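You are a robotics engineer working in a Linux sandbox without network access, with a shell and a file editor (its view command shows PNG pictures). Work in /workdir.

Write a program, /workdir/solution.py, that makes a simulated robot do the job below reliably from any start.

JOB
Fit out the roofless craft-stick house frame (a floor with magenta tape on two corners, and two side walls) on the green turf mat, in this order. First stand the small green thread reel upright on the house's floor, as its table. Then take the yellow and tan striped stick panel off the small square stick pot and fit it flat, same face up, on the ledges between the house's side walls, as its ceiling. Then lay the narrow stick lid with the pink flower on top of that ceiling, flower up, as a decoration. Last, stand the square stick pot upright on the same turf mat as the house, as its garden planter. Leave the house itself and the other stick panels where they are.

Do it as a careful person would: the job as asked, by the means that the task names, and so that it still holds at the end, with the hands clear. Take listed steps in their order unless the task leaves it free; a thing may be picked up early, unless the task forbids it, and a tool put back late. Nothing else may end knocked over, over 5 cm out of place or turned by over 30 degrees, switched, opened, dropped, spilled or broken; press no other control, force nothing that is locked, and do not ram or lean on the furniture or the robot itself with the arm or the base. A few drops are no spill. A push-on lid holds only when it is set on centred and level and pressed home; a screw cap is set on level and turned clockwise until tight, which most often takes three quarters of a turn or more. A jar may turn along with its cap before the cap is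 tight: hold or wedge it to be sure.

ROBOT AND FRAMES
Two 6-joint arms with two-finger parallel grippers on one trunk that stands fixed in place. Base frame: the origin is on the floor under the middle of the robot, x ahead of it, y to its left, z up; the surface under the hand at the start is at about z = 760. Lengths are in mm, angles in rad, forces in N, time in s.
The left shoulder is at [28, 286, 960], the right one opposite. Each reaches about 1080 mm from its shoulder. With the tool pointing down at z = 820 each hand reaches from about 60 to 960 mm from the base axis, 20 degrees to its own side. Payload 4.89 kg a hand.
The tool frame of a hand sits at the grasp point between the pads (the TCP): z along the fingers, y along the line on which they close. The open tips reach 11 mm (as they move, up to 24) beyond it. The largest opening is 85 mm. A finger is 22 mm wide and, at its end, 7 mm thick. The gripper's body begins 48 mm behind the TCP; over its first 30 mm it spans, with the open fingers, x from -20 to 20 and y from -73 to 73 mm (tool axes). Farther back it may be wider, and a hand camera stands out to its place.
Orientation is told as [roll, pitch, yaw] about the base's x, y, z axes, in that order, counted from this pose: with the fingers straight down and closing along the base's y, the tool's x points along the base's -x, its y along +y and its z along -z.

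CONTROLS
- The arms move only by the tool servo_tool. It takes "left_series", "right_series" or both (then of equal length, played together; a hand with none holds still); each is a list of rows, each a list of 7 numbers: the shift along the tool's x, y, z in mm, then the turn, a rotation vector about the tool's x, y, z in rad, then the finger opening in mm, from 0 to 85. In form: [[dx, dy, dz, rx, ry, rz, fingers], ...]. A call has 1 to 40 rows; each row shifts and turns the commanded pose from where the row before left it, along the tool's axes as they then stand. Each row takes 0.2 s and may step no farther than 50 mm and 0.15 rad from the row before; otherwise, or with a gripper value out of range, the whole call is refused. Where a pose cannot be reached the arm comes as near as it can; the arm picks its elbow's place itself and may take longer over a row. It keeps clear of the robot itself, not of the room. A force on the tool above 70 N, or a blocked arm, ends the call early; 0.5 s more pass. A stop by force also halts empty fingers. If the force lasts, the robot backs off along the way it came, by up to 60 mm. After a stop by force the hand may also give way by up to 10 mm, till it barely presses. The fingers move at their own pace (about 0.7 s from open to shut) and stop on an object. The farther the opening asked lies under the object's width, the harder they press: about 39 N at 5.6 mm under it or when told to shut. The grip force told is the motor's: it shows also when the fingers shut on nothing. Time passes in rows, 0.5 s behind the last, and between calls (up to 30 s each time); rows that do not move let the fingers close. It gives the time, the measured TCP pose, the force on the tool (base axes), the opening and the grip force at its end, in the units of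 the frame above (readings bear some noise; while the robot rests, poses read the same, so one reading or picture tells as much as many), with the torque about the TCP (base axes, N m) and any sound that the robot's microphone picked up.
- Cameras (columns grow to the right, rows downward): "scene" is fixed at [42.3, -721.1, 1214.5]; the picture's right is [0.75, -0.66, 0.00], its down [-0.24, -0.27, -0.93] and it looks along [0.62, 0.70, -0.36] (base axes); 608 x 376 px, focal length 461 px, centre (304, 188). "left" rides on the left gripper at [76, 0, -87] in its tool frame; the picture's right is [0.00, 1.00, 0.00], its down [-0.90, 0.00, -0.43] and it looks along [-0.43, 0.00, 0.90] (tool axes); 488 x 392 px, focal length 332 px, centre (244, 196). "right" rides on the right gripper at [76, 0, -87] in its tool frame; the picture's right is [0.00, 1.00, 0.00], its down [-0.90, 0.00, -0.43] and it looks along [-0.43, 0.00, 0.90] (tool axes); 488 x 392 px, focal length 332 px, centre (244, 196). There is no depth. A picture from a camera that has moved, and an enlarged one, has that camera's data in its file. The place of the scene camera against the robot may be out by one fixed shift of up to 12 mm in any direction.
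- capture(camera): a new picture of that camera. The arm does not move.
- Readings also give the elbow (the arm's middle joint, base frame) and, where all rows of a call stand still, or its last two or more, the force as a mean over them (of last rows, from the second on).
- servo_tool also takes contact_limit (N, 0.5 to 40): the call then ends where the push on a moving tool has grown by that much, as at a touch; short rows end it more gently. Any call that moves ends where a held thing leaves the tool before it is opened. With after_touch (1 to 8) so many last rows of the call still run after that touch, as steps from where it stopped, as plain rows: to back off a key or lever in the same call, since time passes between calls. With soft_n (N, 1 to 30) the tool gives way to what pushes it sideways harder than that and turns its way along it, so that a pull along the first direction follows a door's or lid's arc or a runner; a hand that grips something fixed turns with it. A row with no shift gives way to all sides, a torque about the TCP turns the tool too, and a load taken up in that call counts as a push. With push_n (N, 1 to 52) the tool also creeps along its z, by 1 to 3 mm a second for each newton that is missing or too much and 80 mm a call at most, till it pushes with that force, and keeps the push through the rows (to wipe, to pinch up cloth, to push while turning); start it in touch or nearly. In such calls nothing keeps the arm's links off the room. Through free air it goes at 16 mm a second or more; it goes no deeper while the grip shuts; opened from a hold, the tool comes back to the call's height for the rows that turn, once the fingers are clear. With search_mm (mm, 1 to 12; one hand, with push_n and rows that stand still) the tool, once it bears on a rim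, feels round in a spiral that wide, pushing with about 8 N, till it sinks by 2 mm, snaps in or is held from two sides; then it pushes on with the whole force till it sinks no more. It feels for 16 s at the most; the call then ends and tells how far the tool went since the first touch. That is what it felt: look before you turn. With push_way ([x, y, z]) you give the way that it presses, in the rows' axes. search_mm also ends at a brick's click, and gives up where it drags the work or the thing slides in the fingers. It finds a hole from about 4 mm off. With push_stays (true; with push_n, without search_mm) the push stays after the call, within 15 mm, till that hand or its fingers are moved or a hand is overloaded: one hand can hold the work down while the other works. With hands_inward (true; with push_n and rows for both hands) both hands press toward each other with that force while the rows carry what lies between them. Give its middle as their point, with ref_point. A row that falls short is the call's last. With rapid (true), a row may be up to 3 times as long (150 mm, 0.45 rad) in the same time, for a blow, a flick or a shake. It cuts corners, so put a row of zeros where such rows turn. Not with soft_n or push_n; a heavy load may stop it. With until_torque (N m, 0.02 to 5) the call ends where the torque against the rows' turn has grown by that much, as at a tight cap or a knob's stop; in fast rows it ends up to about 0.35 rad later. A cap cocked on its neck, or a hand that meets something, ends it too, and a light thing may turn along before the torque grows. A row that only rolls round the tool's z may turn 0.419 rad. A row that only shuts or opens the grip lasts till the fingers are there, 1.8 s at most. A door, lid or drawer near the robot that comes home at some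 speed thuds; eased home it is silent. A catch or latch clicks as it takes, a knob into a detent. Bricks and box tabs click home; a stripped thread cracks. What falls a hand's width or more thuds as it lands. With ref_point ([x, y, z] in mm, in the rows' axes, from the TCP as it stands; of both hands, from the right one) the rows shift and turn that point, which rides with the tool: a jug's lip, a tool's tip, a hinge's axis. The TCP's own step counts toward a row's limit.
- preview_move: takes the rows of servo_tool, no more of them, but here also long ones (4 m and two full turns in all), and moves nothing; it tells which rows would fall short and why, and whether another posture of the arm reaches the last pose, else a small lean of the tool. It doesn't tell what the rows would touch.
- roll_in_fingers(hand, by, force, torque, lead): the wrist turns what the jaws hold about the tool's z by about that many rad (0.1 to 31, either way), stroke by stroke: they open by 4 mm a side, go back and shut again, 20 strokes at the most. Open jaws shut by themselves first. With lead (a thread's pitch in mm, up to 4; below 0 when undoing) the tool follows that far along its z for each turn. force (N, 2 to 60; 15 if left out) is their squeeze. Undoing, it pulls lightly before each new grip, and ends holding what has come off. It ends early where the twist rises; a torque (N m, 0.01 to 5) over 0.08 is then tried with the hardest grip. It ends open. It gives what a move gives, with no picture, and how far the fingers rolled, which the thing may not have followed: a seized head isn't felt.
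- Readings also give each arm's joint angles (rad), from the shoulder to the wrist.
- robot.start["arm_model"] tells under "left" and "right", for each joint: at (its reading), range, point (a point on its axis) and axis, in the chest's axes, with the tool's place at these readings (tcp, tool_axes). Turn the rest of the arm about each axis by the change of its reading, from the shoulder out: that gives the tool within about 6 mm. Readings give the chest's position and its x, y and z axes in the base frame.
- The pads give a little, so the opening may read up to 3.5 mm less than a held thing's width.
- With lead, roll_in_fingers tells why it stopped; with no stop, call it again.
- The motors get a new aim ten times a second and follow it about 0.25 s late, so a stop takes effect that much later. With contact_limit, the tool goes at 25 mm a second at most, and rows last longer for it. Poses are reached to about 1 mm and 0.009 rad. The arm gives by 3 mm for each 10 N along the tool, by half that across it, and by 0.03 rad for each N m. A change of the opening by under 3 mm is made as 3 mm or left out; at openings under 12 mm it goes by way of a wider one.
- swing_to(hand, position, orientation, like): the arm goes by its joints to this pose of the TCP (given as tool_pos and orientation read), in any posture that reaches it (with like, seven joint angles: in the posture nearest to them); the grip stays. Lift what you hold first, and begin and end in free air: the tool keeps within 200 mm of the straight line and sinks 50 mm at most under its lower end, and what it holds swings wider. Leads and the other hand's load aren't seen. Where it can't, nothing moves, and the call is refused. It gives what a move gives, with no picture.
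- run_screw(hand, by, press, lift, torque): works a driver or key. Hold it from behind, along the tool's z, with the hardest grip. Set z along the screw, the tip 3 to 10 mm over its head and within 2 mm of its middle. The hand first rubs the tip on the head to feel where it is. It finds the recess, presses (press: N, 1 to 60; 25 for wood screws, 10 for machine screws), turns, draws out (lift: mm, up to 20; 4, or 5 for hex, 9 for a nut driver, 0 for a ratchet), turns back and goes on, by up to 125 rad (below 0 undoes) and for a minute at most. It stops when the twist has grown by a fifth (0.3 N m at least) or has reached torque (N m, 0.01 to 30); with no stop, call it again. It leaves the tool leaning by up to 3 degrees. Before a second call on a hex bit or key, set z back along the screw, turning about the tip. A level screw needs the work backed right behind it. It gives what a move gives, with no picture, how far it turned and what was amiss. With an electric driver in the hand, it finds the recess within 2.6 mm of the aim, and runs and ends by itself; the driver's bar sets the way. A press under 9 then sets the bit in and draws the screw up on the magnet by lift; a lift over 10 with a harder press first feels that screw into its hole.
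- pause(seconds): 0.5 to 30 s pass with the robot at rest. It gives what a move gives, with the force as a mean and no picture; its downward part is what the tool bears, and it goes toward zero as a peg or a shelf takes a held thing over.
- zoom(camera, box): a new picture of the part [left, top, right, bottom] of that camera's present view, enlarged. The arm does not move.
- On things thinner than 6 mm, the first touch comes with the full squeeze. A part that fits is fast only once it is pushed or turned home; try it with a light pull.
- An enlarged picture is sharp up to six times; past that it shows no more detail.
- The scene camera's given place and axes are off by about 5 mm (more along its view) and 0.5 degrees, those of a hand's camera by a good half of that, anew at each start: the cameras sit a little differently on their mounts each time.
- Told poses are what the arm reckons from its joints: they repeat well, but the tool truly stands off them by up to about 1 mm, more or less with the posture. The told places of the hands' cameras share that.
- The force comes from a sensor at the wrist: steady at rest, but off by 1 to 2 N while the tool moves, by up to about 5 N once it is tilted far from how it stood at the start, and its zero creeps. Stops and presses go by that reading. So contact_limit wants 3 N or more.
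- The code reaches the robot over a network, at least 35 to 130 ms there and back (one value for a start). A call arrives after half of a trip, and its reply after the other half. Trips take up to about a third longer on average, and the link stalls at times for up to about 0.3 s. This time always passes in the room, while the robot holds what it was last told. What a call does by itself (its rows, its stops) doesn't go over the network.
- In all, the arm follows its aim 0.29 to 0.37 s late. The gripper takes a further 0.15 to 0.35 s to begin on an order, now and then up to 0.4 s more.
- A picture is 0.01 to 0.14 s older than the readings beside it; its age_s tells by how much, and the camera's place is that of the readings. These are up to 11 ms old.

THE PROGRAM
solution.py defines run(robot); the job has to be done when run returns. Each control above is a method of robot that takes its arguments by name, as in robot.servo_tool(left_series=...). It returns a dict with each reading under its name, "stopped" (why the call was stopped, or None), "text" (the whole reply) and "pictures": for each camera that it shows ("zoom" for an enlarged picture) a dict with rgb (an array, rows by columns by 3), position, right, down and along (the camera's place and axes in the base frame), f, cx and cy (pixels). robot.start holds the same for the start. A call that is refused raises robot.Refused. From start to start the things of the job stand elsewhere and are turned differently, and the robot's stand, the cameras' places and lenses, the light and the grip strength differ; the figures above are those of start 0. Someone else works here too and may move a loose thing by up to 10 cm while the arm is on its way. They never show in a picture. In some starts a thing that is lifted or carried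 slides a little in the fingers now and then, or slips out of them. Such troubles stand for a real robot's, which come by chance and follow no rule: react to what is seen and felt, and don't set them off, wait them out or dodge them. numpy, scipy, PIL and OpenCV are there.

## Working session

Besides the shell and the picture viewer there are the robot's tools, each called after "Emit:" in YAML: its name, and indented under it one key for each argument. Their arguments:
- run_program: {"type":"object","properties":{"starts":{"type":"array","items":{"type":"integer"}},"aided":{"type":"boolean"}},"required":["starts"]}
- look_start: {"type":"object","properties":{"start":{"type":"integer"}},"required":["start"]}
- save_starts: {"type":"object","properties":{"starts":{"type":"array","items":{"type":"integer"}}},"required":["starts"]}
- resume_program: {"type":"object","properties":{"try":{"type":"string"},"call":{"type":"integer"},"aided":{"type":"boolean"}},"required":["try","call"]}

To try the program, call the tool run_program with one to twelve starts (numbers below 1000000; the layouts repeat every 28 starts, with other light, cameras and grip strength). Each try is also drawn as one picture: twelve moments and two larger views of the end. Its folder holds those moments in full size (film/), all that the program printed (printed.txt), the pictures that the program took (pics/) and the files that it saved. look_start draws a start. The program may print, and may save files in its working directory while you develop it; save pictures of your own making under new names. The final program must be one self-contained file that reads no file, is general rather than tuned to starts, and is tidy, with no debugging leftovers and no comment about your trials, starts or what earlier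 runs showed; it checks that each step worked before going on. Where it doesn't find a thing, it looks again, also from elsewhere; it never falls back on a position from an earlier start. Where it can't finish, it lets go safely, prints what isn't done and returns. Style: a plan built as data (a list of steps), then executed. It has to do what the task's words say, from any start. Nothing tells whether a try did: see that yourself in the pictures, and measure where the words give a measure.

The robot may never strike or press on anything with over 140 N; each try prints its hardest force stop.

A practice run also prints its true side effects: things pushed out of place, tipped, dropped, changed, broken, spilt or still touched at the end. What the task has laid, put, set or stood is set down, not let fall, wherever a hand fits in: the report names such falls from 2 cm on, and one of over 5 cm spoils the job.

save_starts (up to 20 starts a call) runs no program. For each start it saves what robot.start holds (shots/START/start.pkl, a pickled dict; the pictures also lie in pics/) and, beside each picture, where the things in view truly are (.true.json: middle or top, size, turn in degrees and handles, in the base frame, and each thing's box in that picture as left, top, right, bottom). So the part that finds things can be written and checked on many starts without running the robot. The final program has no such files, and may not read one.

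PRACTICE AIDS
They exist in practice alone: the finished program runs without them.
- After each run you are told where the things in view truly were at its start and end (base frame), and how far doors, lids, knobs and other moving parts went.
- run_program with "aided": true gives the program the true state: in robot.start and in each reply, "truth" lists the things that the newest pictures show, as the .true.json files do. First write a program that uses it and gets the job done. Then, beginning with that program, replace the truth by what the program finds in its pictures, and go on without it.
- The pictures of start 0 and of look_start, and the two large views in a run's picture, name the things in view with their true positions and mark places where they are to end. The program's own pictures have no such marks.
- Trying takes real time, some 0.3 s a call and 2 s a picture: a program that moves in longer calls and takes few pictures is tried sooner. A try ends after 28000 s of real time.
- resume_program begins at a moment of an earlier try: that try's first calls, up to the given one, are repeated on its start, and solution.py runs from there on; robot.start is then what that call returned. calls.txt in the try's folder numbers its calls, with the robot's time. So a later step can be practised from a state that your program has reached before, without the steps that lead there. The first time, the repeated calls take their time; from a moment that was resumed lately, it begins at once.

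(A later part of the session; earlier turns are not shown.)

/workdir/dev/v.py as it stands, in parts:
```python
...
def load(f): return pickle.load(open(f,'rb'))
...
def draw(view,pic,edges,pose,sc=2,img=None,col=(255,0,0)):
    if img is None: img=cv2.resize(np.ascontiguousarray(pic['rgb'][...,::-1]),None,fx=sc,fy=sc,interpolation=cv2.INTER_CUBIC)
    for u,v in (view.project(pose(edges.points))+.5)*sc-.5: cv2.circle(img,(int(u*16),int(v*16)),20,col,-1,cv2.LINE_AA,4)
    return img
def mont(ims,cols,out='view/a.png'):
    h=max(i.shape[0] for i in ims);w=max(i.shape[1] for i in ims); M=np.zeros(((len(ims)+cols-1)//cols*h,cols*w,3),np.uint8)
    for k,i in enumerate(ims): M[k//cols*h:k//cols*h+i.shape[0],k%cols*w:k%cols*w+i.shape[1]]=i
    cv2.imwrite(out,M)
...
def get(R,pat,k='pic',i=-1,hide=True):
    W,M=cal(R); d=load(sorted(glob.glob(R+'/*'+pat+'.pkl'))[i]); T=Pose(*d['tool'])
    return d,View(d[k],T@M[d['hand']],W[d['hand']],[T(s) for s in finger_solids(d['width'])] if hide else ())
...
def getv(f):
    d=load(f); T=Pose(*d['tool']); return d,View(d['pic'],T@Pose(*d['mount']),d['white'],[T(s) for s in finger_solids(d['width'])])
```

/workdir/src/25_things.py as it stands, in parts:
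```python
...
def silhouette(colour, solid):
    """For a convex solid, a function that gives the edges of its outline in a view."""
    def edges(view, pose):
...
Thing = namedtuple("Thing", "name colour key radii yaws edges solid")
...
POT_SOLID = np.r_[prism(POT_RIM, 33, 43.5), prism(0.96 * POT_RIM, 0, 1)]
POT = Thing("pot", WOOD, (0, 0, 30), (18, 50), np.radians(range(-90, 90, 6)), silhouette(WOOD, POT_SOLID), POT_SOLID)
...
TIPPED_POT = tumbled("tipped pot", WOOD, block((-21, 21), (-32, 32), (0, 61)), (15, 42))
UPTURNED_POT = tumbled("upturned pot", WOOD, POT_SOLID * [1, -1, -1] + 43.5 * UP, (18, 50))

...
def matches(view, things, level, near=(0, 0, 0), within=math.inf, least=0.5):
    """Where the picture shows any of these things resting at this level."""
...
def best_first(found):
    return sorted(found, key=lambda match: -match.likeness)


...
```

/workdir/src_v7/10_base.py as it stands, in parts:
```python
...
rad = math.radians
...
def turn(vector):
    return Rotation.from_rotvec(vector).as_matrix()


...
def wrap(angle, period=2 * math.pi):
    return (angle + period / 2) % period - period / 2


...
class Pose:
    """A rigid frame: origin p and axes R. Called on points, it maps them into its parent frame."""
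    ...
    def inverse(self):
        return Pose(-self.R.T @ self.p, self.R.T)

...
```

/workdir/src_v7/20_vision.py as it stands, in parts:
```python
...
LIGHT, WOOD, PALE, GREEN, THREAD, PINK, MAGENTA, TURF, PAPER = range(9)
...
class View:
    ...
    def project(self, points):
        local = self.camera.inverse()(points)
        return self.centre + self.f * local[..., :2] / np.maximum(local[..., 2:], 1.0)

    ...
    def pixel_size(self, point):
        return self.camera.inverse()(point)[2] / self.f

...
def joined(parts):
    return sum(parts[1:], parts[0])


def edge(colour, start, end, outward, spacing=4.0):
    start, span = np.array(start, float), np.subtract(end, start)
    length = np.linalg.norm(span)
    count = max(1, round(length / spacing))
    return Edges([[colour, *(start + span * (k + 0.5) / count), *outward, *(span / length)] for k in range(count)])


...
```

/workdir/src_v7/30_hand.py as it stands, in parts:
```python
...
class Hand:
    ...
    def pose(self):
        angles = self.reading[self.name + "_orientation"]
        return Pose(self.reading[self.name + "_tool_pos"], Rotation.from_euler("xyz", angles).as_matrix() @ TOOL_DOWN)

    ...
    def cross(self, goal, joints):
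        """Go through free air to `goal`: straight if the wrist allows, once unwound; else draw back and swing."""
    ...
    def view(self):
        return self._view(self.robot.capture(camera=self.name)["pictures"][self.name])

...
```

View /workdir/view/a.png

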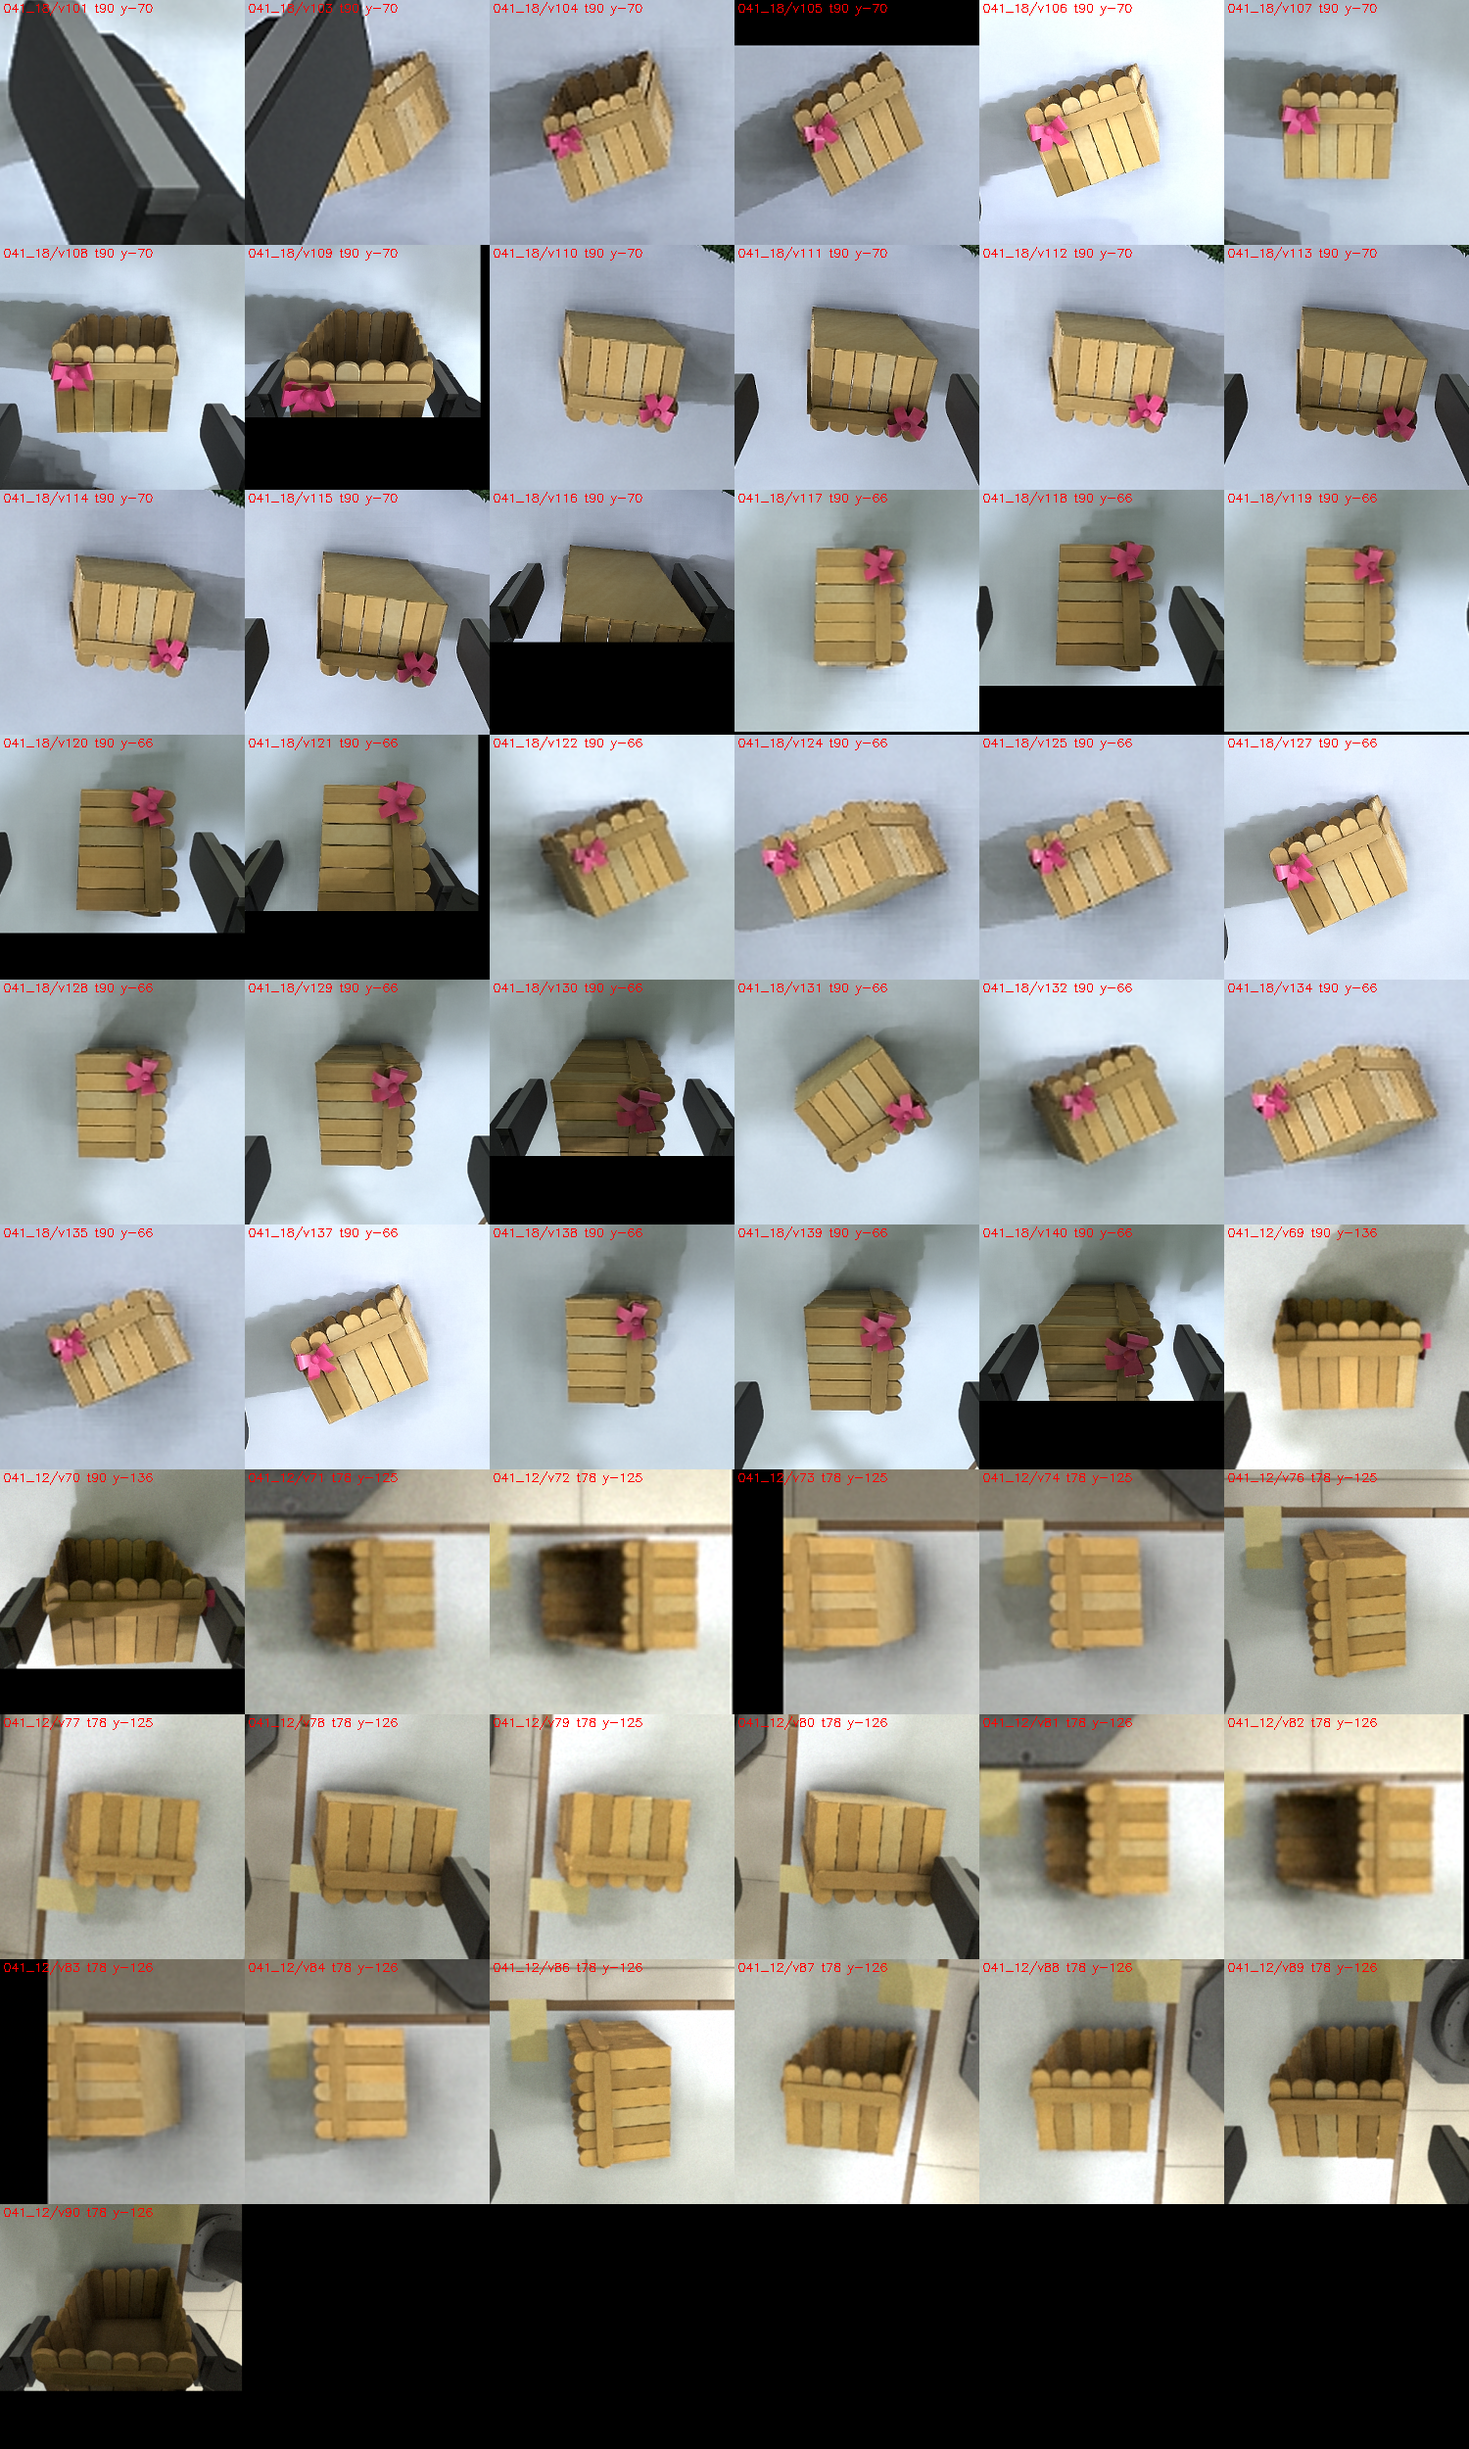

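```bash
cd /workdir && cat dev/v.py && cat src/20_vision.py
```

```text
import glob,pickle,sys,time,os
for f in sorted(glob.glob('/workdir/src/[123]*.py')): exec(open(f).read())
np.set_printoptions(precision=2,suppress=True,linewidth=200)
def load(f): return pickle.load(open(f,'rb'))
RUNS=['runs/010_start0']+[f'runs/012_start{n}' for n in range(1,7)]
def white_of(pic):
    a=pic['rgb'].reshape(-1,3).astype(float); return np.median(a[a.sum(1)>np.median(a.sum(1))],0)
def draw(view,pic,edges,pose,sc=2,img=None,col=(255,0,0)):
    if img is None: img=cv2.resize(np.ascontiguousarray(pic['rgb'][...,::-1]),None,fx=sc,fy=sc,interpolation=cv2.INTER_CUBIC)
    for u,v in (view.project(pose(edges.points))+.5)*sc-.5: cv2.circle(img,(int(u*16),int(v*16)),20,col,-1,cv2.LINE_AA,4)
    return img
def mont(ims,cols,out='view/a.png'):
    h=max(i.shape[0] for i in ims);w=max(i.shape[1] for i in ims); M=np.zeros(((len(ims)+cols-1)//cols*h,cols*w,3),np.uint8)
    for k,i in enumerate(ims): M[k//cols*h:k//cols*h+i.shape[0],k%cols*w:k%cols*w+i.shape[1]]=i
    cv2.imwrite(out,M)
_cal={}
def cal(R):
    if R not in _cal:
        W={load(f)['hand']:white_of(load(f)['pic']) for f in glob.glob(R+'/0[12]_over.pkl')}; M={}
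        for h,pats in(('left',['_pot','pot_pre']),('right',['lid_near','lid_pre'])):
            best=None
            for f in sum((glob.glob(R+'/*'+p+'.pkl') for p in pats),[]):
                d=load(f); v=View(d["pic"],CAMERA_MOUNT,W[h]); m=mount_from_fingers(v,d["width"])[1]
                if m is None: continue
                s=agreement(v,finger_edges(d['width']),CAMERA_MOUNT@m.inverse())
                if best is None or s>best[0]: best=(s,m)
            M[h]=best[1]
        _cal[R]=W,M
    return _cal[R]
def get(R,pat,k='pic',i=-1,hide=True):
    W,M=cal(R); d=load(sorted(glob.glob(R+'/*'+pat+'.pkl'))[i]); T=Pose(*d['tool'])
    return d,View(d[k],T@M[d['hand']],W[d['hand']],[T(s) for s in finger_solids(d['width'])] if hide else ())
def tpose(d,name,dy=0):
    o=d['truth'][name]; return Pose(o.get('centre',o.get('top')),yawed(rad(o['yaw']+dy)))
def rect(view,pic,pose,half,sc,z=0):
    """x up, y to the left"""
    a=(np.arange(int(2*half*sc))+.5)/sc-half; X,Y=np.meshgrid(-a,-a,indexing='ij')
    px=view.project(pose(np.stack([X,Y,0*X+z],-1))).astype(np.float32)
    return cv2.remap(np.ascontiguousarray(pic['rgb'][...,::-1]),px[...,0],px[...,1],cv2.INTER_CUBIC).astype(np.float32)
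def ticks(img,half,sc,step=10):
    img=np.clip(img,0,255).astype(np.uint8)
    for x in np.arange(-(half//step)*step,half,step):
        for y in np.arange(-(half//step)*step,half,step):
            cv2.drawMarker(img,(int((half-y)*sc),int((half-x)*sc)),(255,0,0) if x and y else (0,0,255),cv2.MARKER_CROSS,5)
    return img
def true_pose(d,thing):
    if thing is REEL: return Pose(tpose(d,'green thread reel').p-[0,0,10])
    if thing is LID: return tpose(d,'flower lid')@Pose([0,3.1,-13],yawed(rad(-6.3)))
    if thing is PANEL: return tpose(d,'striped stick panel',90)+[0,0,2]
    if thing is POT: return tpose(d,'square stick pot',90)@Pose([-1.1,3.1,-23])
    return Pose(tpose(d,'house frame floor').p,yawed(rad(4.5)))
def getv(f):
    d=load(f); T=Pose(*d['tool']); return d,View(d['pic'],T@Pose(*d['mount']),d['white'],[T(s) for s in finger_solids(d['width'])])


# ---------------------------------------------------------------- pictures

LIGHT, WOOD, PALE, GREEN, THREAD, PINK, MAGENTA, TURF, PAPER = range(9)


def ramp(value, low, high):
    return np.clip((value - low) / (high - low), 0, 1)


class View:
    """A picture with its camera's pose, split into maps that tell how much each pixel has of a colour."""

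    def __init__(self, picture, camera, white, hiding=()):
        self.camera, self.f = camera, picture["f"]
        self.centre = np.array([picture["cx"], picture["cy"]]) - 0.5
        smooth = cv2.GaussianBlur(picture["rgb"].astype(np.float32), (0, 0), 0.7) / white
        light = smooth.mean(axis=2)
        r, g, b = smooth.transpose(2, 0, 1) / (3 * light + 0.1)
        self.maps = np.array([
            ramp(light, 0.1, 1.0),
            ramp(r - b, 0.05, 0.14) * ramp(r - g, -0.05, -0.01) * ramp(g - b, 0.02, 0.06),
            ramp(b / (g + 1e-3), 0.42, 0.7),
            ramp(g - r, 0.04, 0.2) * ramp(b - r, -0.05, 0.0),
            ramp(g - r, 0.03, 0.13),
            ramp(r + b - 2 * g, 0.04, 0.18),
            ramp(r + b - 2 * g, -0.03, 0.6),
            ramp(g - r, -0.01, 0.03) * ramp(light, 0.65, 0.5) * ramp(g - b, 0.0, 0.03),
            ramp(np.maximum(abs(r - g), abs(b - g)), 0.09, 0.05) * ramp(light, 0.2, 0.3),
        ], np.float32)
        hidden = np.zeros(light.shape, np.uint8)
        for solid in hiding:
            cv2.fillConvexPoly(hidden, cv2.convexHull(self.project(solid).round().astype(np.int32)), 1)
        self.maps[:, hidden > 0] = np.nan

    def project(self, points):
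        local = self.camera.inverse()(points)
        return self.centre + self.f * local[..., :2] / np.maximum(local[..., 2:], 1.0)

    def on_level(self, pixels, z):
        """Where the rays through these pixels meet the height z."""
        flat = (np.asarray(pixels, float) - self.centre) / self.f
        rays = np.concatenate([flat, np.ones_like(flat[..., :1])], axis=-1) @ self.camera.R.T
        return self.camera.p + rays * (z - self.camera.p[2]) / np.minimum(rays[..., 2:], -1e-3)

    def pixel_size(self, point):
        return self.camera.inverse()(point)[2] / self.f

    def sample(self, colour, pixels):
        """How much of `colour` these pixels have; NaN where they are out of sight."""
        u, v = np.moveaxis(pixels, -1, 0)
        return ndimage.map_coordinates(self.maps, [np.broadcast_to(colour, u.shape), v, u], order=1, cval=np.nan)

    def patches(self, colour, threshold=0.5):
        """The centre and radius, in pixels, of the largest circle in each patch of this colour."""
        mask = cv2.morphologyEx((self.maps[colour] > threshold).astype(np.uint8), cv2.MORPH_CLOSE, np.ones((3, 3)))
        labels, count = ndimage.label(ndimage.binary_fill_holes(mask))
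        depth = cv2.distanceTransform(np.pad(labels > 0, 1).astype(np.uint8), cv2.DIST_L2, 5)[1:-1, 1:-1]
        peaks = ndimage.maximum_position(depth, labels, range(1, count + 1)) if count else []
        return [(np.array(peak[::-1], float), depth[peak]) for peak in peaks]


class Edges:
    """Points on a thing's edges, each with the colour that ends there and the directions outward and along."""

    def __init__(self, rows):
        self.rows = np.array(rows, float)
        self.colour = self.rows[:, 0]
        self.points, self.outward, self.along = self.rows[:, 1:4], self.rows[:, 4:7], self.rows[:, 7:]

    def __add__(self, other):
        return Edges(np.r_[self.rows, other.rows])

    def seen(self, view, pose):
        """The points' pixels, and for each the step in pixels that leads 1 mm out across the edge."""
        pixels = view.project(pose(self.points))
        normal = (view.project(pose(self.points + self.along)) - pixels)[:, ::-1] * [1, -1]
        side = np.sign((normal * (view.project(pose(self.points + self.outward)) - pixels)).sum(axis=1))
        return pixels, normal * (side / (np.linalg.norm(normal, axis=1) * view.pixel_size(pose.p) + 1e-9))[:, None]


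def joined(parts):
    return sum(parts[1:], parts[0])


def edge(colour, start, end, outward, spacing=4.0):
    start, span = np.array(start, float), np.subtract(end, start)
    length = np.linalg.norm(span)
    count = max(1, round(length / spacing))
    return Edges([[colour, *(start + span * (k + 0.5) / count), *outward, *(span / length)] for k in range(count)])


def rim(colour, corners, z, spacing=4.0):
    """Level edges from corner to corner, with the colour on their left."""
    sides = []
    for (x0, y0), (x1, y1) in zip(corners, corners[1:]):
        outward = np.array([y1 - y0, x0 - x1, 0]) / math.hypot(x1 - x0, y1 - y0)
        sides.append(edge(colour, (x0, y0, z), (x1, y1, z), outward, spacing))
    return joined(sides)


def circle(x, y, radius, count=24, start=0.0, span=2 * math.pi):
    return [(x + radius * math.cos(a), y + radius * math.sin(a)) for a in start + np.linspace(0, span, count + 1)]


def block(xs, ys, zs):
    return np.array([(x, y, z) for x in xs for y in ys for z in zs], float)


def agreement(view, edges, pose, gap=2.0, shifts=np.zeros(3)):
    """From 0 to 1, how well the picture shows these edges at `pose`, for each of the `shifts`."""
    pixels, step = view.project(pose(edges.points) + shifts[..., None, :]), gap * edges.seen(view, pose)[1]
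    fall = view.sample(edges.colour, pixels - step) - view.sample(edges.colour, pixels + step)
    return np.nansum(fall, axis=-1) / np.maximum(np.isfinite(fall).sum(axis=-1), 0.6 * len(edges.rows))


def refine(view, edges, pose, free=(0, 1, 5), reaches=(4, 3, 2, 2)):
    """Move `pose` till its edges lie on the picture's. `free` picks from its shifts (0-2) and turns (3-5)."""
    def nudged(values):
        change = np.zeros(6)
        change[list(free)] = values
        return pose @ Pose(change[:3], turn(change[3:] / 50))

    for reach in reaches:
        pixels, step = edges.seen(view, pose)
        offsets = np.linspace(-reach, reach, 21)
        fall = np.maximum(-np.diff(view.sample(edges.colour, pixels + offsets[:, None, None] * step), axis=0), 0)
        fall = np.where(np.isfinite(fall).all(axis=0), fall, 0)
        found = (offsets[1:] - reach / 20) @ fall ** 3 / ((fall ** 3).sum(axis=0) + 1e-12)
        weight = np.minimum(fall.sum(axis=0) / 0.5, 1)

        def misfit(values):
            moved = ((view.project(nudged(values)(edges.points)) - pixels) * step).sum(axis=1)
            return np.r_[weight * (moved * view.pixel_size(pose.p) ** 2 - found), 0.05 * values]

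        pose = nudged(optimize.least_squares(misfit, np.zeros(len(free)), loss="cauchy", f_scale=reach / 4).x)
    return pose


def grid(*axes):
    return np.stack(np.meshgrid(*axes, indexing="ij"), axis=-1).reshape(-1, len(axes))


def finger_edges(opening):
    """The outline of the dark finger pads against something lighter, in the tool's frame."""
    tip, parts = tip_reach(opening), []
    for side in (-1, 1):
        y = side * opening / 2
        parts += [edge(LIGHT, (-6, y, tip), (6, y, tip), (0, 0, -1), 1.5),
                  edge(LIGHT, (-11, y, tip - 7), (-11, y, tip - 25), (1, 0, 0), 2),
                  edge(LIGHT, (9.8, y + side, tip - 1.2), (9.8, y + 5 * side, tip - 1.2), (-1, 0, -1), 0.7)]
    return joined(parts)


def finger_solids(opening):
    """What the gripper hides from its own camera, in the tool's frame."""
    half, tip = opening / 2, tip_reach(opening)
    for side in (-1, 1):
        yield block((-12, 12), (side * (half - 1), side * (half + 9)), (tip + 1, tip - 38))
        yield np.r_[block((-14, 14), (side * half, side * (half + 14)), (tip - 14,)),
                    block((-14, 14), (side * half, side * (half + 28)), (tip - 40,)),
                    block((-20, 20), (side * half, side * 75), (-60,))]


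def mount_from_fingers(view, opening):
    """How clearly the fingers show in a view given in the tool's frame, and where the camera then really sits."""
    edges, steps = finger_edges(opening), np.arange(-9, 9.1, 1.0)
    shifts = grid(steps, steps, 1.5 * steps[::2]) @ view.camera.R.T
    tool = Pose(shifts[agreement(view, edges, Pose(), 1.5, shifts).argmax()])
    tool = refine(view, edges, tool, (0, 1, 2, 5), (2, 1.5, 1.5, 1.5))
    return agreement(view, edges, tool), tool.inverse() @ view.camera
```

```bash
cd /workdir && cat > dev/z1.py <<'EOF'
exec(open('/workdir/dev/v.py').read())
from multiprocessing import Pool
def lying(name, width, height, shear, yaws=range(0,360,6)):
    w,s=width/2,shear/2
    solid=np.array([(x,y,z) for x in(-21.5,21.5) for y,z in((-w-s,0),(w-s,0),(w+s,height),(-w+s,height))])
    return Thing(name,WOOD,solid.mean(axis=0),(15,42),np.radians(yaws),silhouette(WOOD,solid),solid)
SH=[POT,UPTURNED_POT,TIPPED_POT,lying('A',67,58,-7),lying('B',58,68,9),lying('b0',60,70,0,range(-90,90,6))]
def one(f):
    d,v=getv(f); o=d['truth'].get('square stick pot'); c=np.array(o['centre']); u=v.project(c)
    H,W=d['pic']['rgb'].shape[:2]
    r=f"{f[5:-4]:18s} t{o['tilt']:3.0f} z{c[2]:.0f} y{o['yaw']:5.0f} d{v.camera.inverse()(c)[2]:4.0f} f{v.f:4.0f}"
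    for s in SH:
        m=best_first(matches(v,[s],760,c,60,0.1))
        if m:
            p=m[0].pose; e=p.inverse()(c)
            r+=f" |{s.name[:3]} {m[0].likeness:.2f} {e[0]:3.0f},{e[1]:3.0f} {math.degrees(wrap(p.yaw-rad(o['yaw']))):4.0f}"
        else: r+=' |'+' '*21
    return r
fs=[]
for R in sorted(glob.glob('runs/0[34]*_start*')):
    if not os.path.exists(R+'/log.txt'): continue
    for l in open(R+'/log.txt'):
        pass
    for f in sorted(glob.glob(R+'/v*.pkl'),key=lambda f:int(f.split('/v')[-1][:-4])):
        if os.path.getsize(f)<10: continue
        d=load(f); o=d['truth'].get('square stick pot')
        if o and 60<o['tilt']<120 and o['centre'][2]<805 and d['pic']['f']>400: fs.append(f)
print(len(fs))
with Pool(8) as p:
    for r in p.map(one,fs): print(r)
EOF
nproc; time python dev/z1.py
```

```text
2
41
033_start2/v76     t 90 z787 y -151 d 207 f 491 |pot 0.45  -5, -5   90 |upt 0.47  -6, -9   88 |tip 0.67   2,  3   91 |A 0.81   1, -1   91 |B 0.63  -3, -1  -92 |b0 0.45   2,  6   93
033_start5/v75     t 90 z787 y -152 d 217 f 516 |pot 0.45  -5, -8   90 |upt 0.49  -6,-11   89 |tip 0.64   2,  0   91 |A 0.78   1, -3   90 |B 0.68  -3,  2  -91 |b0 0.53   4,  4   89
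033_start5/v96     t 90 z787 y -152 d 218 f 518 |pot 0.45  -5, -9   90 |upt 0.51  -6,-10   89 |tip 0.63   2,  0   91 |A 0.77   2, -3   90 |B 0.67  -3,  2  -91 |b0 0.55   4,  4   89
037_start0/v66     t 90 z787 y   26 d 219 f 513 |pot 0.38  13, 12   -8 |upt 0.40  -7,  6  -92 |tip 0.78   1,  9  -90 |A 0.95   0, -4   91 |B 0.77   1,  9  -90 |b0 0.63   1, 11  -91
037_start0/v79     t 90 z787 y    3 d 214 f 510 |pot 0.32   5,  7  -88 |upt 0.37  11, -9    1 |tip 0.78   0,  8  -91 |A 0.59  -0, 10  -89 |B 0.94   1,  7  -89 |b0 0.71   1, 10  -89
037_start2/v78     t 90 z787 y  -10 d 212 f 497 |pot 0.44  -5, -9   90 |upt 0.43  12,-10    5 |tip 0.74   2, -8   90 |A 0.67  -2, 10  -91 |B 0.62   2,-16   89 |b0 0.70   2,-10   90
037_start4/v78     t 90 z789 y -116 d 212 f 512 |pot 0.52  -6, -4   91 |upt 0.38  -8,  0   89 |tip 0.60   1,  1   90 |A 0.96  -0,  4  -91 |B 0.64   6,  1   89 |b0 0.51   2, -1  102
037_start5/v66     t 90 z789 y  -67 d 214 f 512 |pot 0.52  -7, -5   89 |upt 0.38  -6, -2   98 |tip 0.69  -0, -8   89 |A 0.88   1,  3  -91 |B 0.45   5, -3   90 |b0 0.47   1, -9   96
037_start5/v80     t 90 z789 y -159 d 213 f 514 |pot 0.31  -6,  1   90 |upt 0.44  -6, -2   90 |tip 0.66  -0, -5   93 |A 0.88   0,  3  -88 |B 0.79   0,  1   93 |b0 0.71   2, -1   89
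037_start7/v78     t 90 z789 y  -98 d 213 f 516 |pot 0.54  -6, -6   88 |upt 0.33 -15, 13  180 |tip 0.65   1, -6   90 |A 0.93  -0,  2  -90 |B 0.52   3, -2  101 |b0 0.48  -0, -6   90
037_start7/v99     t 90 z789 y  -98 d 213 f 518 |pot 0.58  -6, -6   89 |upt 0.43  -8,  2   90 |tip 0.66   1, -6   90 |A 0.91  -0,  2  -90 |B 0.54   4, -2   99 |b0 0.48  -0, -6   90
037_start8/v82     t 90 z797 y -110 d 198 f 506 |pot 0.38  -6,-10   92 |upt 0.50  -7, -1   91 |tip 0.40  -2,  0   97 |A 0.36  -5, -3   92 |B 0.74   0, -1  -88 |b0 0.51   1,  3   91
037_start8/v98     t 90 z797 y -110 d 203 f 506 |pot 0.41  -8, -8   93 |upt 0.52  -8, -2   92 |tip 0.34  -3, -0   97 |A 0.41  -4, -3   97 |B 0.74   0, -1  -89 |b0 0.31  -2, -0  121
037_start8/v114    t 90 z797 y -110 d 202 f 506 |pot 0.43  -7, -8   92 |upt 0.53  -8, -3   91 |tip 0.28  -1,  0   78 |A 0.47  -6, -3   92 |B 0.74   1, -2  -89 |b0 0.27   5,  2   73
038_start0/v125    t 90 z787 y   -7 d 217 f 513 |pot 0.33  -4, -8   91 |upt 0.41  12, -9    3 |tip 0.65   2, -8   90 |A 0.88   2, -4   90 |B 0.81  -1,  8  -89 |b0 0.60   1,-10   90
038_start0/v137    t 90 z787 y -155 d 213 f 509 |pot 0.32   4, -4   90 |upt 0.44  -4,  2   89 |tip 0.67   2,  3   89 |A 0.72   2, -2   90 |B 0.70  -2,  4  -90 |b0 0.75   2,  5   89
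038_start1/v119    t 90 z789 y  -97 d 206 f 495 |pot 0.51  -6, -6   89 |upt 0.47  -7,  1   89 |tip 0.71   0, -7   90 |A 0.95  -0,  4  -90 |B 0.64   3, -0   89 |b0 0.50   0, -6   90
038_start2/v63     t 90 z797 y -161 d 198 f 494 |pot 0.44  -2, -6  173 |upt 0.49  -1, -5   94 |tip 0.48  -3, -2   90 |A 0.41  -4,  5   90 |B 0.61   1, -3  -90 |b0 0.66  -1,  0   90
038_start2/v69     t 90 z797 y -161 d 196 f 495 |pot 0.40  -1, -7  173 |upt 0.39   2, -2   96 |tip 0.39  -3,  8   90 |A 0.42  -3,  5   90 |B 0.55   1,  1  -90 |b0 0.63  -1,  9   90
038_start2/v75     t 90 z797 y -161 d 198 f 495 |pot 0.45  -2, -6  173 |upt 0.49  -1, -5   95 |tip 0.56   1, -2   88 |A 0.41  -3,  5   90 |B 0.60   1, -3  -90 |b0 0.66  -1,  1   90
038_start7/v106    t 90 z789 y -151 d 215 f 516 |pot 0.32   2,  1   91 |upt 0.44  -6,  1   91 |tip 0.61   1,  2   90 |A 0.73  -1,  2  -89 |B 0.81   0,  2   90 |b0 0.72   1,  4   91
038_start8/v98     t 90 z787 y   94 d 211 f 504 |pot 0.51  -7,  2  -92 |upt 0.43  -8,  0  -93 |tip 0.75  -0,  1  -90 |A 0.95   1, -4   90 |B 0.67   1,  7  -88 |b0 0.52  -0, -0  -93
038_start8/v119    t 90 z787 y   94 d 211 f 503 |pot 0.51  -7,  2  -91 |upt 0.41  -8,  0  -93 |tip 0.75   0,  1  -90 |A 0.95   0, -4   90 |B 0.67   2,  7  -88 |b0 0.53  -0, -0  -93
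040_start111/v83   t 90 z787 y -117 d 213 f 508 |pot 0.53  -6, -4   93 |upt 0.41  -7,  3   91 |tip 0.78   1, -0   92 |A 0.85   1, -3   91 |B 0.53   3,  5   89 |b0 0.53   1,  2   91
040_start111/v89   t 90 z787 y -117 d 213 f 506 |pot 0.53  -6, -4   93 |upt 0.42  -7,  4   91 |tip 0.80   2,  0   92 |A 0.76  -1, -4  -88 |B 0.53   2,  5   89 |b0 0.51   1,  3   91
040_start111/v95   t 90 z787 y -117 d 212 f 506 |pot 0.53  -6, -3   93 |upt 0.47  -7,  4   91 |tip 0.79   2, -0   92 |A 0.82   1, -4   91 |B 0.68  -2,  6  -91 |b0 0.56   1,  2   91
040_start111/v101  t 90 z787 y -117 d 213 f 508 |pot 0.53  -6, -4   93 |upt 0.44  -6,  4   91 |tip 0.78   2,  0   92 |A 0.86   1, -3   91 |B 0.53   3,  4   89 |b0 0.53   1,  3   91
040_start111/v107  t 90 z787 y -117 d 213 f 508 |pot 0.53  -6, -4   93 |upt 0.42  -7,  3   91 |tip 0.79   2, -0   92 |A 0.85   1, -3   91 |B 0.68  -2,  5  -91 |b0 0.57   1,  2   92
040_start111/v113  t 90 z787 y -117 d 213 f 506 |pot 0.53  -6, -4   93 |upt 0.41  -7,  3   90 |tip 0.77   2, -0   92 |A 0.85   1, -3   91 |B 0.68  -2,  5  -91 |b0 0.51   1,  2   91
040_start111/v119  t 90 z787 y -117 d 213 f 509 |pot 0.53  -6, -3   93 |upt 0.45  -6,  4   91 |tip 0.79   2, -0   92 |A 0.83   1, -4   91 |B 0.68  -2,  6  -91 |b0 0.55   1,  2   91
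041_start12/v67    t 90 z787 y -136 d 206 f 491 |pot 0.42  -7, -5   90 |upt 0.49  -8,  3   90 |tip 0.89   0,  3   91 |A 0.92  -0, -2   90 |B 0.76  -1,  3  -90 |b0 0.69   0,  5   91
041_start12/v76    t 78 z793 y -125 d 207 f 506 |pot 0.38  -5,-14 -152 |upt 0.58   6, 14   42 |tip 0.44   1, 15   35 |A 0.41  -1,  1 -137 |B 0.47   3,  0   42 |b0 0.42   7, 16   35
041_start12/v86    t 78 z793 y -126 d 207 f 506 |pot 0.38  -5,-13 -151 |upt 0.57   5, 12   43 |tip 0.44   2, 13   36 |A 0.41  -1,  1 -137 |B 0.47   3, -0   43 |b0 0.41   7, 15   36
041_start12/v105   t 78 z793 y -126 d 207 f 506 |pot 0.39  -5,-12 -151 |upt 0.58   5, 12   43 |tip 0.44   2, 13   37 |A 0.41  -1,  1 -136 |B 0.47   3, -0   43 |b0 0.47   3, 15   37
041_start17/v44    t 90 z789 y -144 d 207 f 497 |pot 0.35  -7, -3   90 |upt 0.43  -8,  0   90 |tip 0.67  -1,  2   92 |A 0.95   1,  4  -89 |B 0.90   0, -0   90 |b0 0.68   1,  3   88
041_start18/v41    t 90 z789 y  124 d 209 f 503 |pot 0.47 -16,-12  175 |upt 0.47  -6,  6  -91 |tip 0.65   2,  4  -91 |A 0.74  -2,-10   91 |B 0.68  -2, -0   88 |b0 0.57   2,  6  -90
041_start18/v106   t 90 z797 y  -70 d 201 f 502 |pot 0.49  -1,-10   -6 |upt 0.60  -7,  6   91 |tip 0.58   1,  2   91 |A 0.55  -3,  4   84 |B 0.78  -0, -1  -92 |b0 0.72   1,  2   90
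041_start18/v127   t 90 z797 y  -66 d 201 f 502 |pot 0.47  -6, -0   93 |upt 0.57  -7,  6   91 |tip 0.63   2,  2   91 |A 0.57   1,  4   91 |B 0.76  -0, -0  -92 |b0 0.79   1,  1   90
041_start18/v137   t 90 z797 y  -66 d 201 f 502 |pot 0.47   0,-10   -6 |upt 0.58  -7,  5   91 |tip 0.63   2,  1   91 |A 0.57   1,  4   91 |B 0.79  -1, -0  -91 |b0 0.79   1,  1   90
041_start18/v148   t 90 z797 y  -66 d 201 f 502 |pot 0.42  -0,  4   82 |upt 0.57  -7,  5   91 |tip 0.68   2,  1   91 |A 0.58   1,  4   91 |B 0.77  -0, -0  -92 |b0 0.80   1,  1   90
041_start7/v31     t 90 z789 y  -77 d 215 f 516 |pot 0.56  -6, -5   89 |upt 0.38  14,-11   -1 |tip 0.82  -0, -7   89 |A 0.67  -1, -9   89 |B 0.59  -2, 12  -94 |b0 0.55   3, -7   90
real	0m17.932s
user	0m30.774s
sys	0m1.803s
```

```bash
cd /workdir && cat > dev/z2.py <<'EOF'
exec(open('/workdir/dev/v.py').read())
def lying(name, width, height, shear, yaws=range(0,360,6)):
    w,s=width/2,shear/2
    solid=np.array([(x,y,z) for x in(-21.5,21.5) for y,z in((-w-s,0),(w-s,0),(w+s,height),(-w+s,height))])
    return Thing(name,WOOD,solid.mean(axis=0),(15,42),np.radians(yaws),silhouette(WOOD,solid),solid)
SH=[lying('A',67,58,-7),lying('B',58,68,9)]
ims=[]
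for n in '033_start2/v76 033_start5/v75 037_start0/v66 037_start0/v79 037_start2/v78 037_start4/v78 037_start5/v66 037_start5/v80 037_start7/v78 037_start8/v82 038_start0/v125 038_start0/v137 038_start1/v119 038_start2/v63 038_start7/v106 038_start8/v98 040_start111/v83 041_start12/v67 041_start12/v76 041_start17/v44 041_start18/v41 041_start18/v106 041_start18/v127 041_start7/v31'.split():
    d,v=getv(f'runs/{n}.pkl'); o=d['truth']['square stick pot']; c=np.array(o['centre'])
    m=best_first(matches(v,SH,760,c,60,0.1))[0]
    img=draw(v,d['pic'],m.thing.edges(v,m.pose),m.pose,2)
    a,b=(v.project(m.pose([[0,0,58],[40,0,58]]))*2).astype(int); cv2.arrowedLine(img,tuple(map(int,a)),tuple(map(int,b)),(0,0,255),3)
    u=v.project(c)*2; h=2*65/v.pixel_size(c); M=np.array([[h/120,0,u[0]-h],[0,h/120,u[1]-h]])
    i=cv2.warpAffine(img,M,(240,240),flags=cv2.WARP_INVERSE_MAP|cv2.INTER_AREA)
    cv2.putText(i,f"{n.replace('_start','_')} {m.thing.name} {m.likeness:.2f} z{c[2]:.0f}",(3,12),0,0.42,(0,0,255),1); ims.append(i)
mont(ims,6)
EOF
python dev/z2.py
```

```text
(no output)
```

View /workdir/view/a.png

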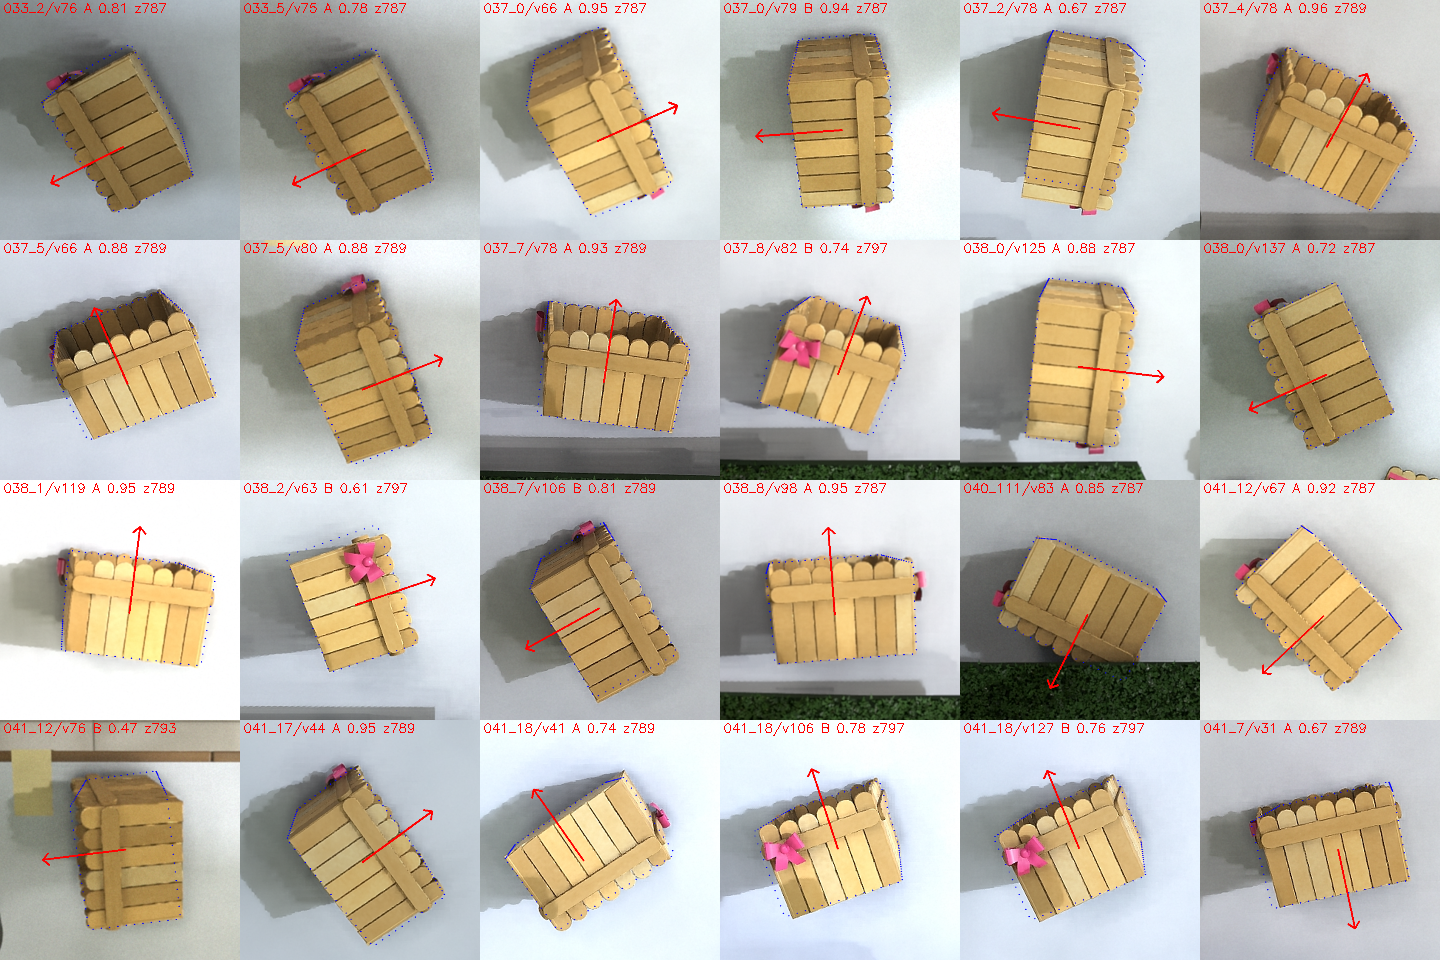

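```bash
cd /workdir && cat > dev/z3.py <<'EOF'
exec(open('/workdir/dev/v.py').read())
from multiprocessing import Pool
WEIGH=int(sys.argv[1])
def silhouette(colour, solid):
    def edges(view, pose):
        corners = solid[cv2.convexHull(view.project(pose(solid)).astype(np.float32), returnPoints=False)[:, 0]]
        eye = pose.inverse()(view.camera.p)
        sides = []
        for start, end in zip(corners, np.roll(corners, -1, axis=0)):
            normal = np.cross(end - start, start - eye)
            sp=4*np.linalg.norm(end-start)*np.linalg.norm(start-eye)/np.linalg.norm(normal) if WEIGH else 4
            normal *= np.sign(normal @ (start - solid.mean(axis=0))) / np.linalg.norm(normal)
            sides.append(edge(colour, start, end, normal,sp))
        return joined(sides)
    return edges
def side(name,roll,lo,pitch=0):
    s=POT_SOLID@(turn([0,rad(pitch),0])@turn([rad(roll),0,0])@turn([0,-math.pi/2,0])).T
    s=s-[(s[:,0].min()+s[:,0].max())/2,0,s[:,2].min()]
    return Thing(name,WOOD,s.mean(axis=0),(15,42),np.radians(range(lo,lo+180,6)),silhouette(WOOD,s),s)
SH=[POT._replace(edges=silhouette(WOOD,POT.solid)),UPTURNED_POT._replace(edges=silhouette(WOOD,UPTURNED_POT.solid)),side('A',0,-90),side('A',0,90),side('B',83,-90),side('B',83,90)]
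if 0: print(SH[2].solid,SH[4].solid)
def one(f):
    d,v=getv(f); o=d['truth'].get('square stick pot'); c=np.array(o['centre'])
    true={787:('A',-90),789:('A',90),797:('B',90),793:('B',-137)}.get(round(c[2]),('upt',0) if o['tilt']>120 else ('pot',0))
    r=f"{f[5:-4]:18s} {true[0]:3s}"; ms=[]
    for s in SH:
        m=best_first(matches(v,[s],760,c,60,0.1))
        ms+=m[:1]
    ms=best_first(ms)
    if not ms: return 0,r
    ok=lambda m:m.thing.name[:3]==true[0] and (len(true[0])>1 or abs(wrap(m.pose.yaw-rad(o['yaw']+true[1])))<0.3)
    for m in ms[:4]:
        e=m.pose.inverse()(c); r+=f" |{'*' if ok(m) else ' '}{m.thing.name[:3]:3s} {m.likeness:.2f} {e[0]:3.0f},{e[1]:3.0f} {math.degrees(wrap(m.pose.yaw-rad(o['yaw']))):4.0f}"
    return ok(ms[0]),r
if not os.path.exists('/tmp/potviews.pkl'):
    fs=[]
    for R in sorted(glob.glob('runs/0[34]*_start*')):
        last=None
        for f in sorted(glob.glob(R+'/v*.pkl'),key=lambda f:int(f.split('/v')[-1][:-4])):
            if os.path.getsize(f)<10: continue
            d=load(f); o=d['truth'].get('square stick pot')
            if not o or o['centre'][2]>805 or not 480<d['pic']['f']<530: continue
            cam=Pose(*d['tool'])@Pose(*d['mount']); l=cam.inverse()(o['centre'])
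            if np.linalg.norm(l[:2])<40 and l[2]<250 and tuple(o['centre'])!=last: fs.append((f,o['tilt'])); last=tuple(o['centre'])
    pickle.dump(fs,open('/tmp/potviews.pkl','wb'))
fs=pickle.load(open('/tmp/potviews.pkl','rb'))
with Pool(2) as p:
    for name,sel in (('tipped',lambda t:60<t<120),('upturned',lambda t:t>120),('upright',lambda t:t<5)):
        rs=p.map(one,[f for f,t in fs if sel(t)][:45]); print(name,sum(r[0] for r in rs),len(rs))
        for ok,r in rs:
            if not ok: print(r)
EOF
python dev/z3.py 0; python dev/z3.py 1
```

```text
tipped 22 25
037_start8/v82     B   | B   0.65  -1, -2  -86 | upt 0.50  -7, -1   91 | B   0.48   5,  2 -172 | A   0.42   1,  2  -82
038_start2/v63     B   | B   0.55  -1, -1  -87 | upt 0.49  -1, -5   94 |*B   0.46   0, -2   87 | pot 0.44  -2, -6  173
041_start18/v106   B   | B   0.70  -2, -1  -90 |*B   0.66   1,  5   89 | upt 0.60  -7,  6   91 | A   0.55   3, -5  -95
upturned 11 13
037_start5/v103    A   | upt 0.85  -1, -1  -93 | pot 0.57  10,  0   75 | B   0.52 -13, -4  175 | B   0.49   0, -9   85
038_start0/v149    A   | upt 0.92  -1, -2   91 | pot 0.59  -1,  4   92 | B   0.56  -4, -2  -96 |*A   0.44  -5,  2  -88
upright 45 45
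tipped 23 25
037_start8/v82     B   | B   0.55  -2, -1  -87 | upt 0.52  -7, -1   91 | A   0.48   2,  2  -83 | pot 0.40  -6, -8   91
041_start18/v127   B   | B   0.75  -2,  0  -89 |*B   0.73   1,  4   90 | A   0.49   2, -4  -93 | upt 0.46  -2,  3   91
upturned 11 13
037_start5/v103    A   | upt 0.87  -1, -1  -93 | A   0.57  -3, -3   88 | A   0.56  -3, -3   88 | B   0.52   0, -9   85
038_start0/v149    A   | upt 0.90  -2, -3   91 | B   0.57  -4, -2  -96 | pot 0.56  -2,  5   93 | B   0.48  -1,  5   87
upright 45 45
```

```bash
cd /workdir && python - <<'EOF'
exec(open('/workdir/dev/v.py').read())
for roll in (0,83,97):
    s=POT_SOLID@(turn([rad(roll),0,0])@turn([0,-math.pi/2,0])).T
    s=s-[(s[:,0].min()+s[:,0].max())/2,0,s[:,2].min()]
    print(roll,s[1:8:2].round(1).tolist())
EOF
sed -i "s/side('B',83,-90),side('B',83,90)/side('B',97,-90),side('B',97,90)/" dev/z3.py; python dev/z3.py 0; python dev/z3.py 1
```

```text
0 [[-21.7, 37.6, 58.6], [-21.8, 30.6, 0.6], [-21.8, -37.6, 0.0], [-21.7, -30.6, 58.0]]
83 [[-21.7, -24.5, 81.8], [-21.8, 32.2, 67.8], [-21.8, 24.5, 0.0], [-21.7, -32.2, 14.0]]
97 [[-21.7, -33.7, 67.6], [-21.8, 24.8, 67.7], [-21.8, 33.7, 0.1], [-21.7, -24.8, 0.0]]
tipped 21 25
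038_start0/v137    A   | B   0.81  -2, -4  -91 |*A   0.80  -2,  2  -90 | B   0.68   1,  1   89 | A   0.50   2,  2   90
038_start7/v106    A   | B   0.86  -0, -1  -89 |*A   0.86  -1, -2   88 | B   0.70   0,  2   90 | A   0.48   1,  2  -90
041_start12/v76    B   | upt 0.58   6, 14   42 |*B   0.50  -4,  0 -140 | A   0.48  -3,  2 -141 | B   0.42   4,  3   38
041_start12/v86    B   | upt 0.57   5, 12   43 |*B   0.49  -4,  1 -140 |*B   0.49  -4,  1 -140 | A   0.46  -2,  2 -141
upturned 11 13
037_start5/v103    A   | upt 0.85  -1, -1  -93 | pot 0.57  10,  0   75 | B   0.49   1,  7  -92 | B   0.49   1,  7  -92
038_start0/v149    A   | upt 0.92  -1, -2   91 | pot 0.59  -1,  4   92 | B   0.51 -10, -7   -6 | B   0.50   5, -3   92
upright 45 45
tipped 24 25
037_start5/v80     A   | B   0.87  -2,  0  -89 |*A   0.85  -0, -3   92 | B   0.63   2,  9   90 | A   0.60   0, -3  -89
upturned 11 13
037_start5/v103    A   | upt 0.87  -1, -1  -93 | A   0.57  -3, -3   88 | A   0.56  -3, -3   88 | B   0.53   1,  7  -92
038_start0/v149    A   | upt 0.90  -2, -3   91 | pot 0.56  -2,  5   93 | B   0.46  -2, -2   91 |*A   0.46  -5,  2  -88
upright 45 45
```

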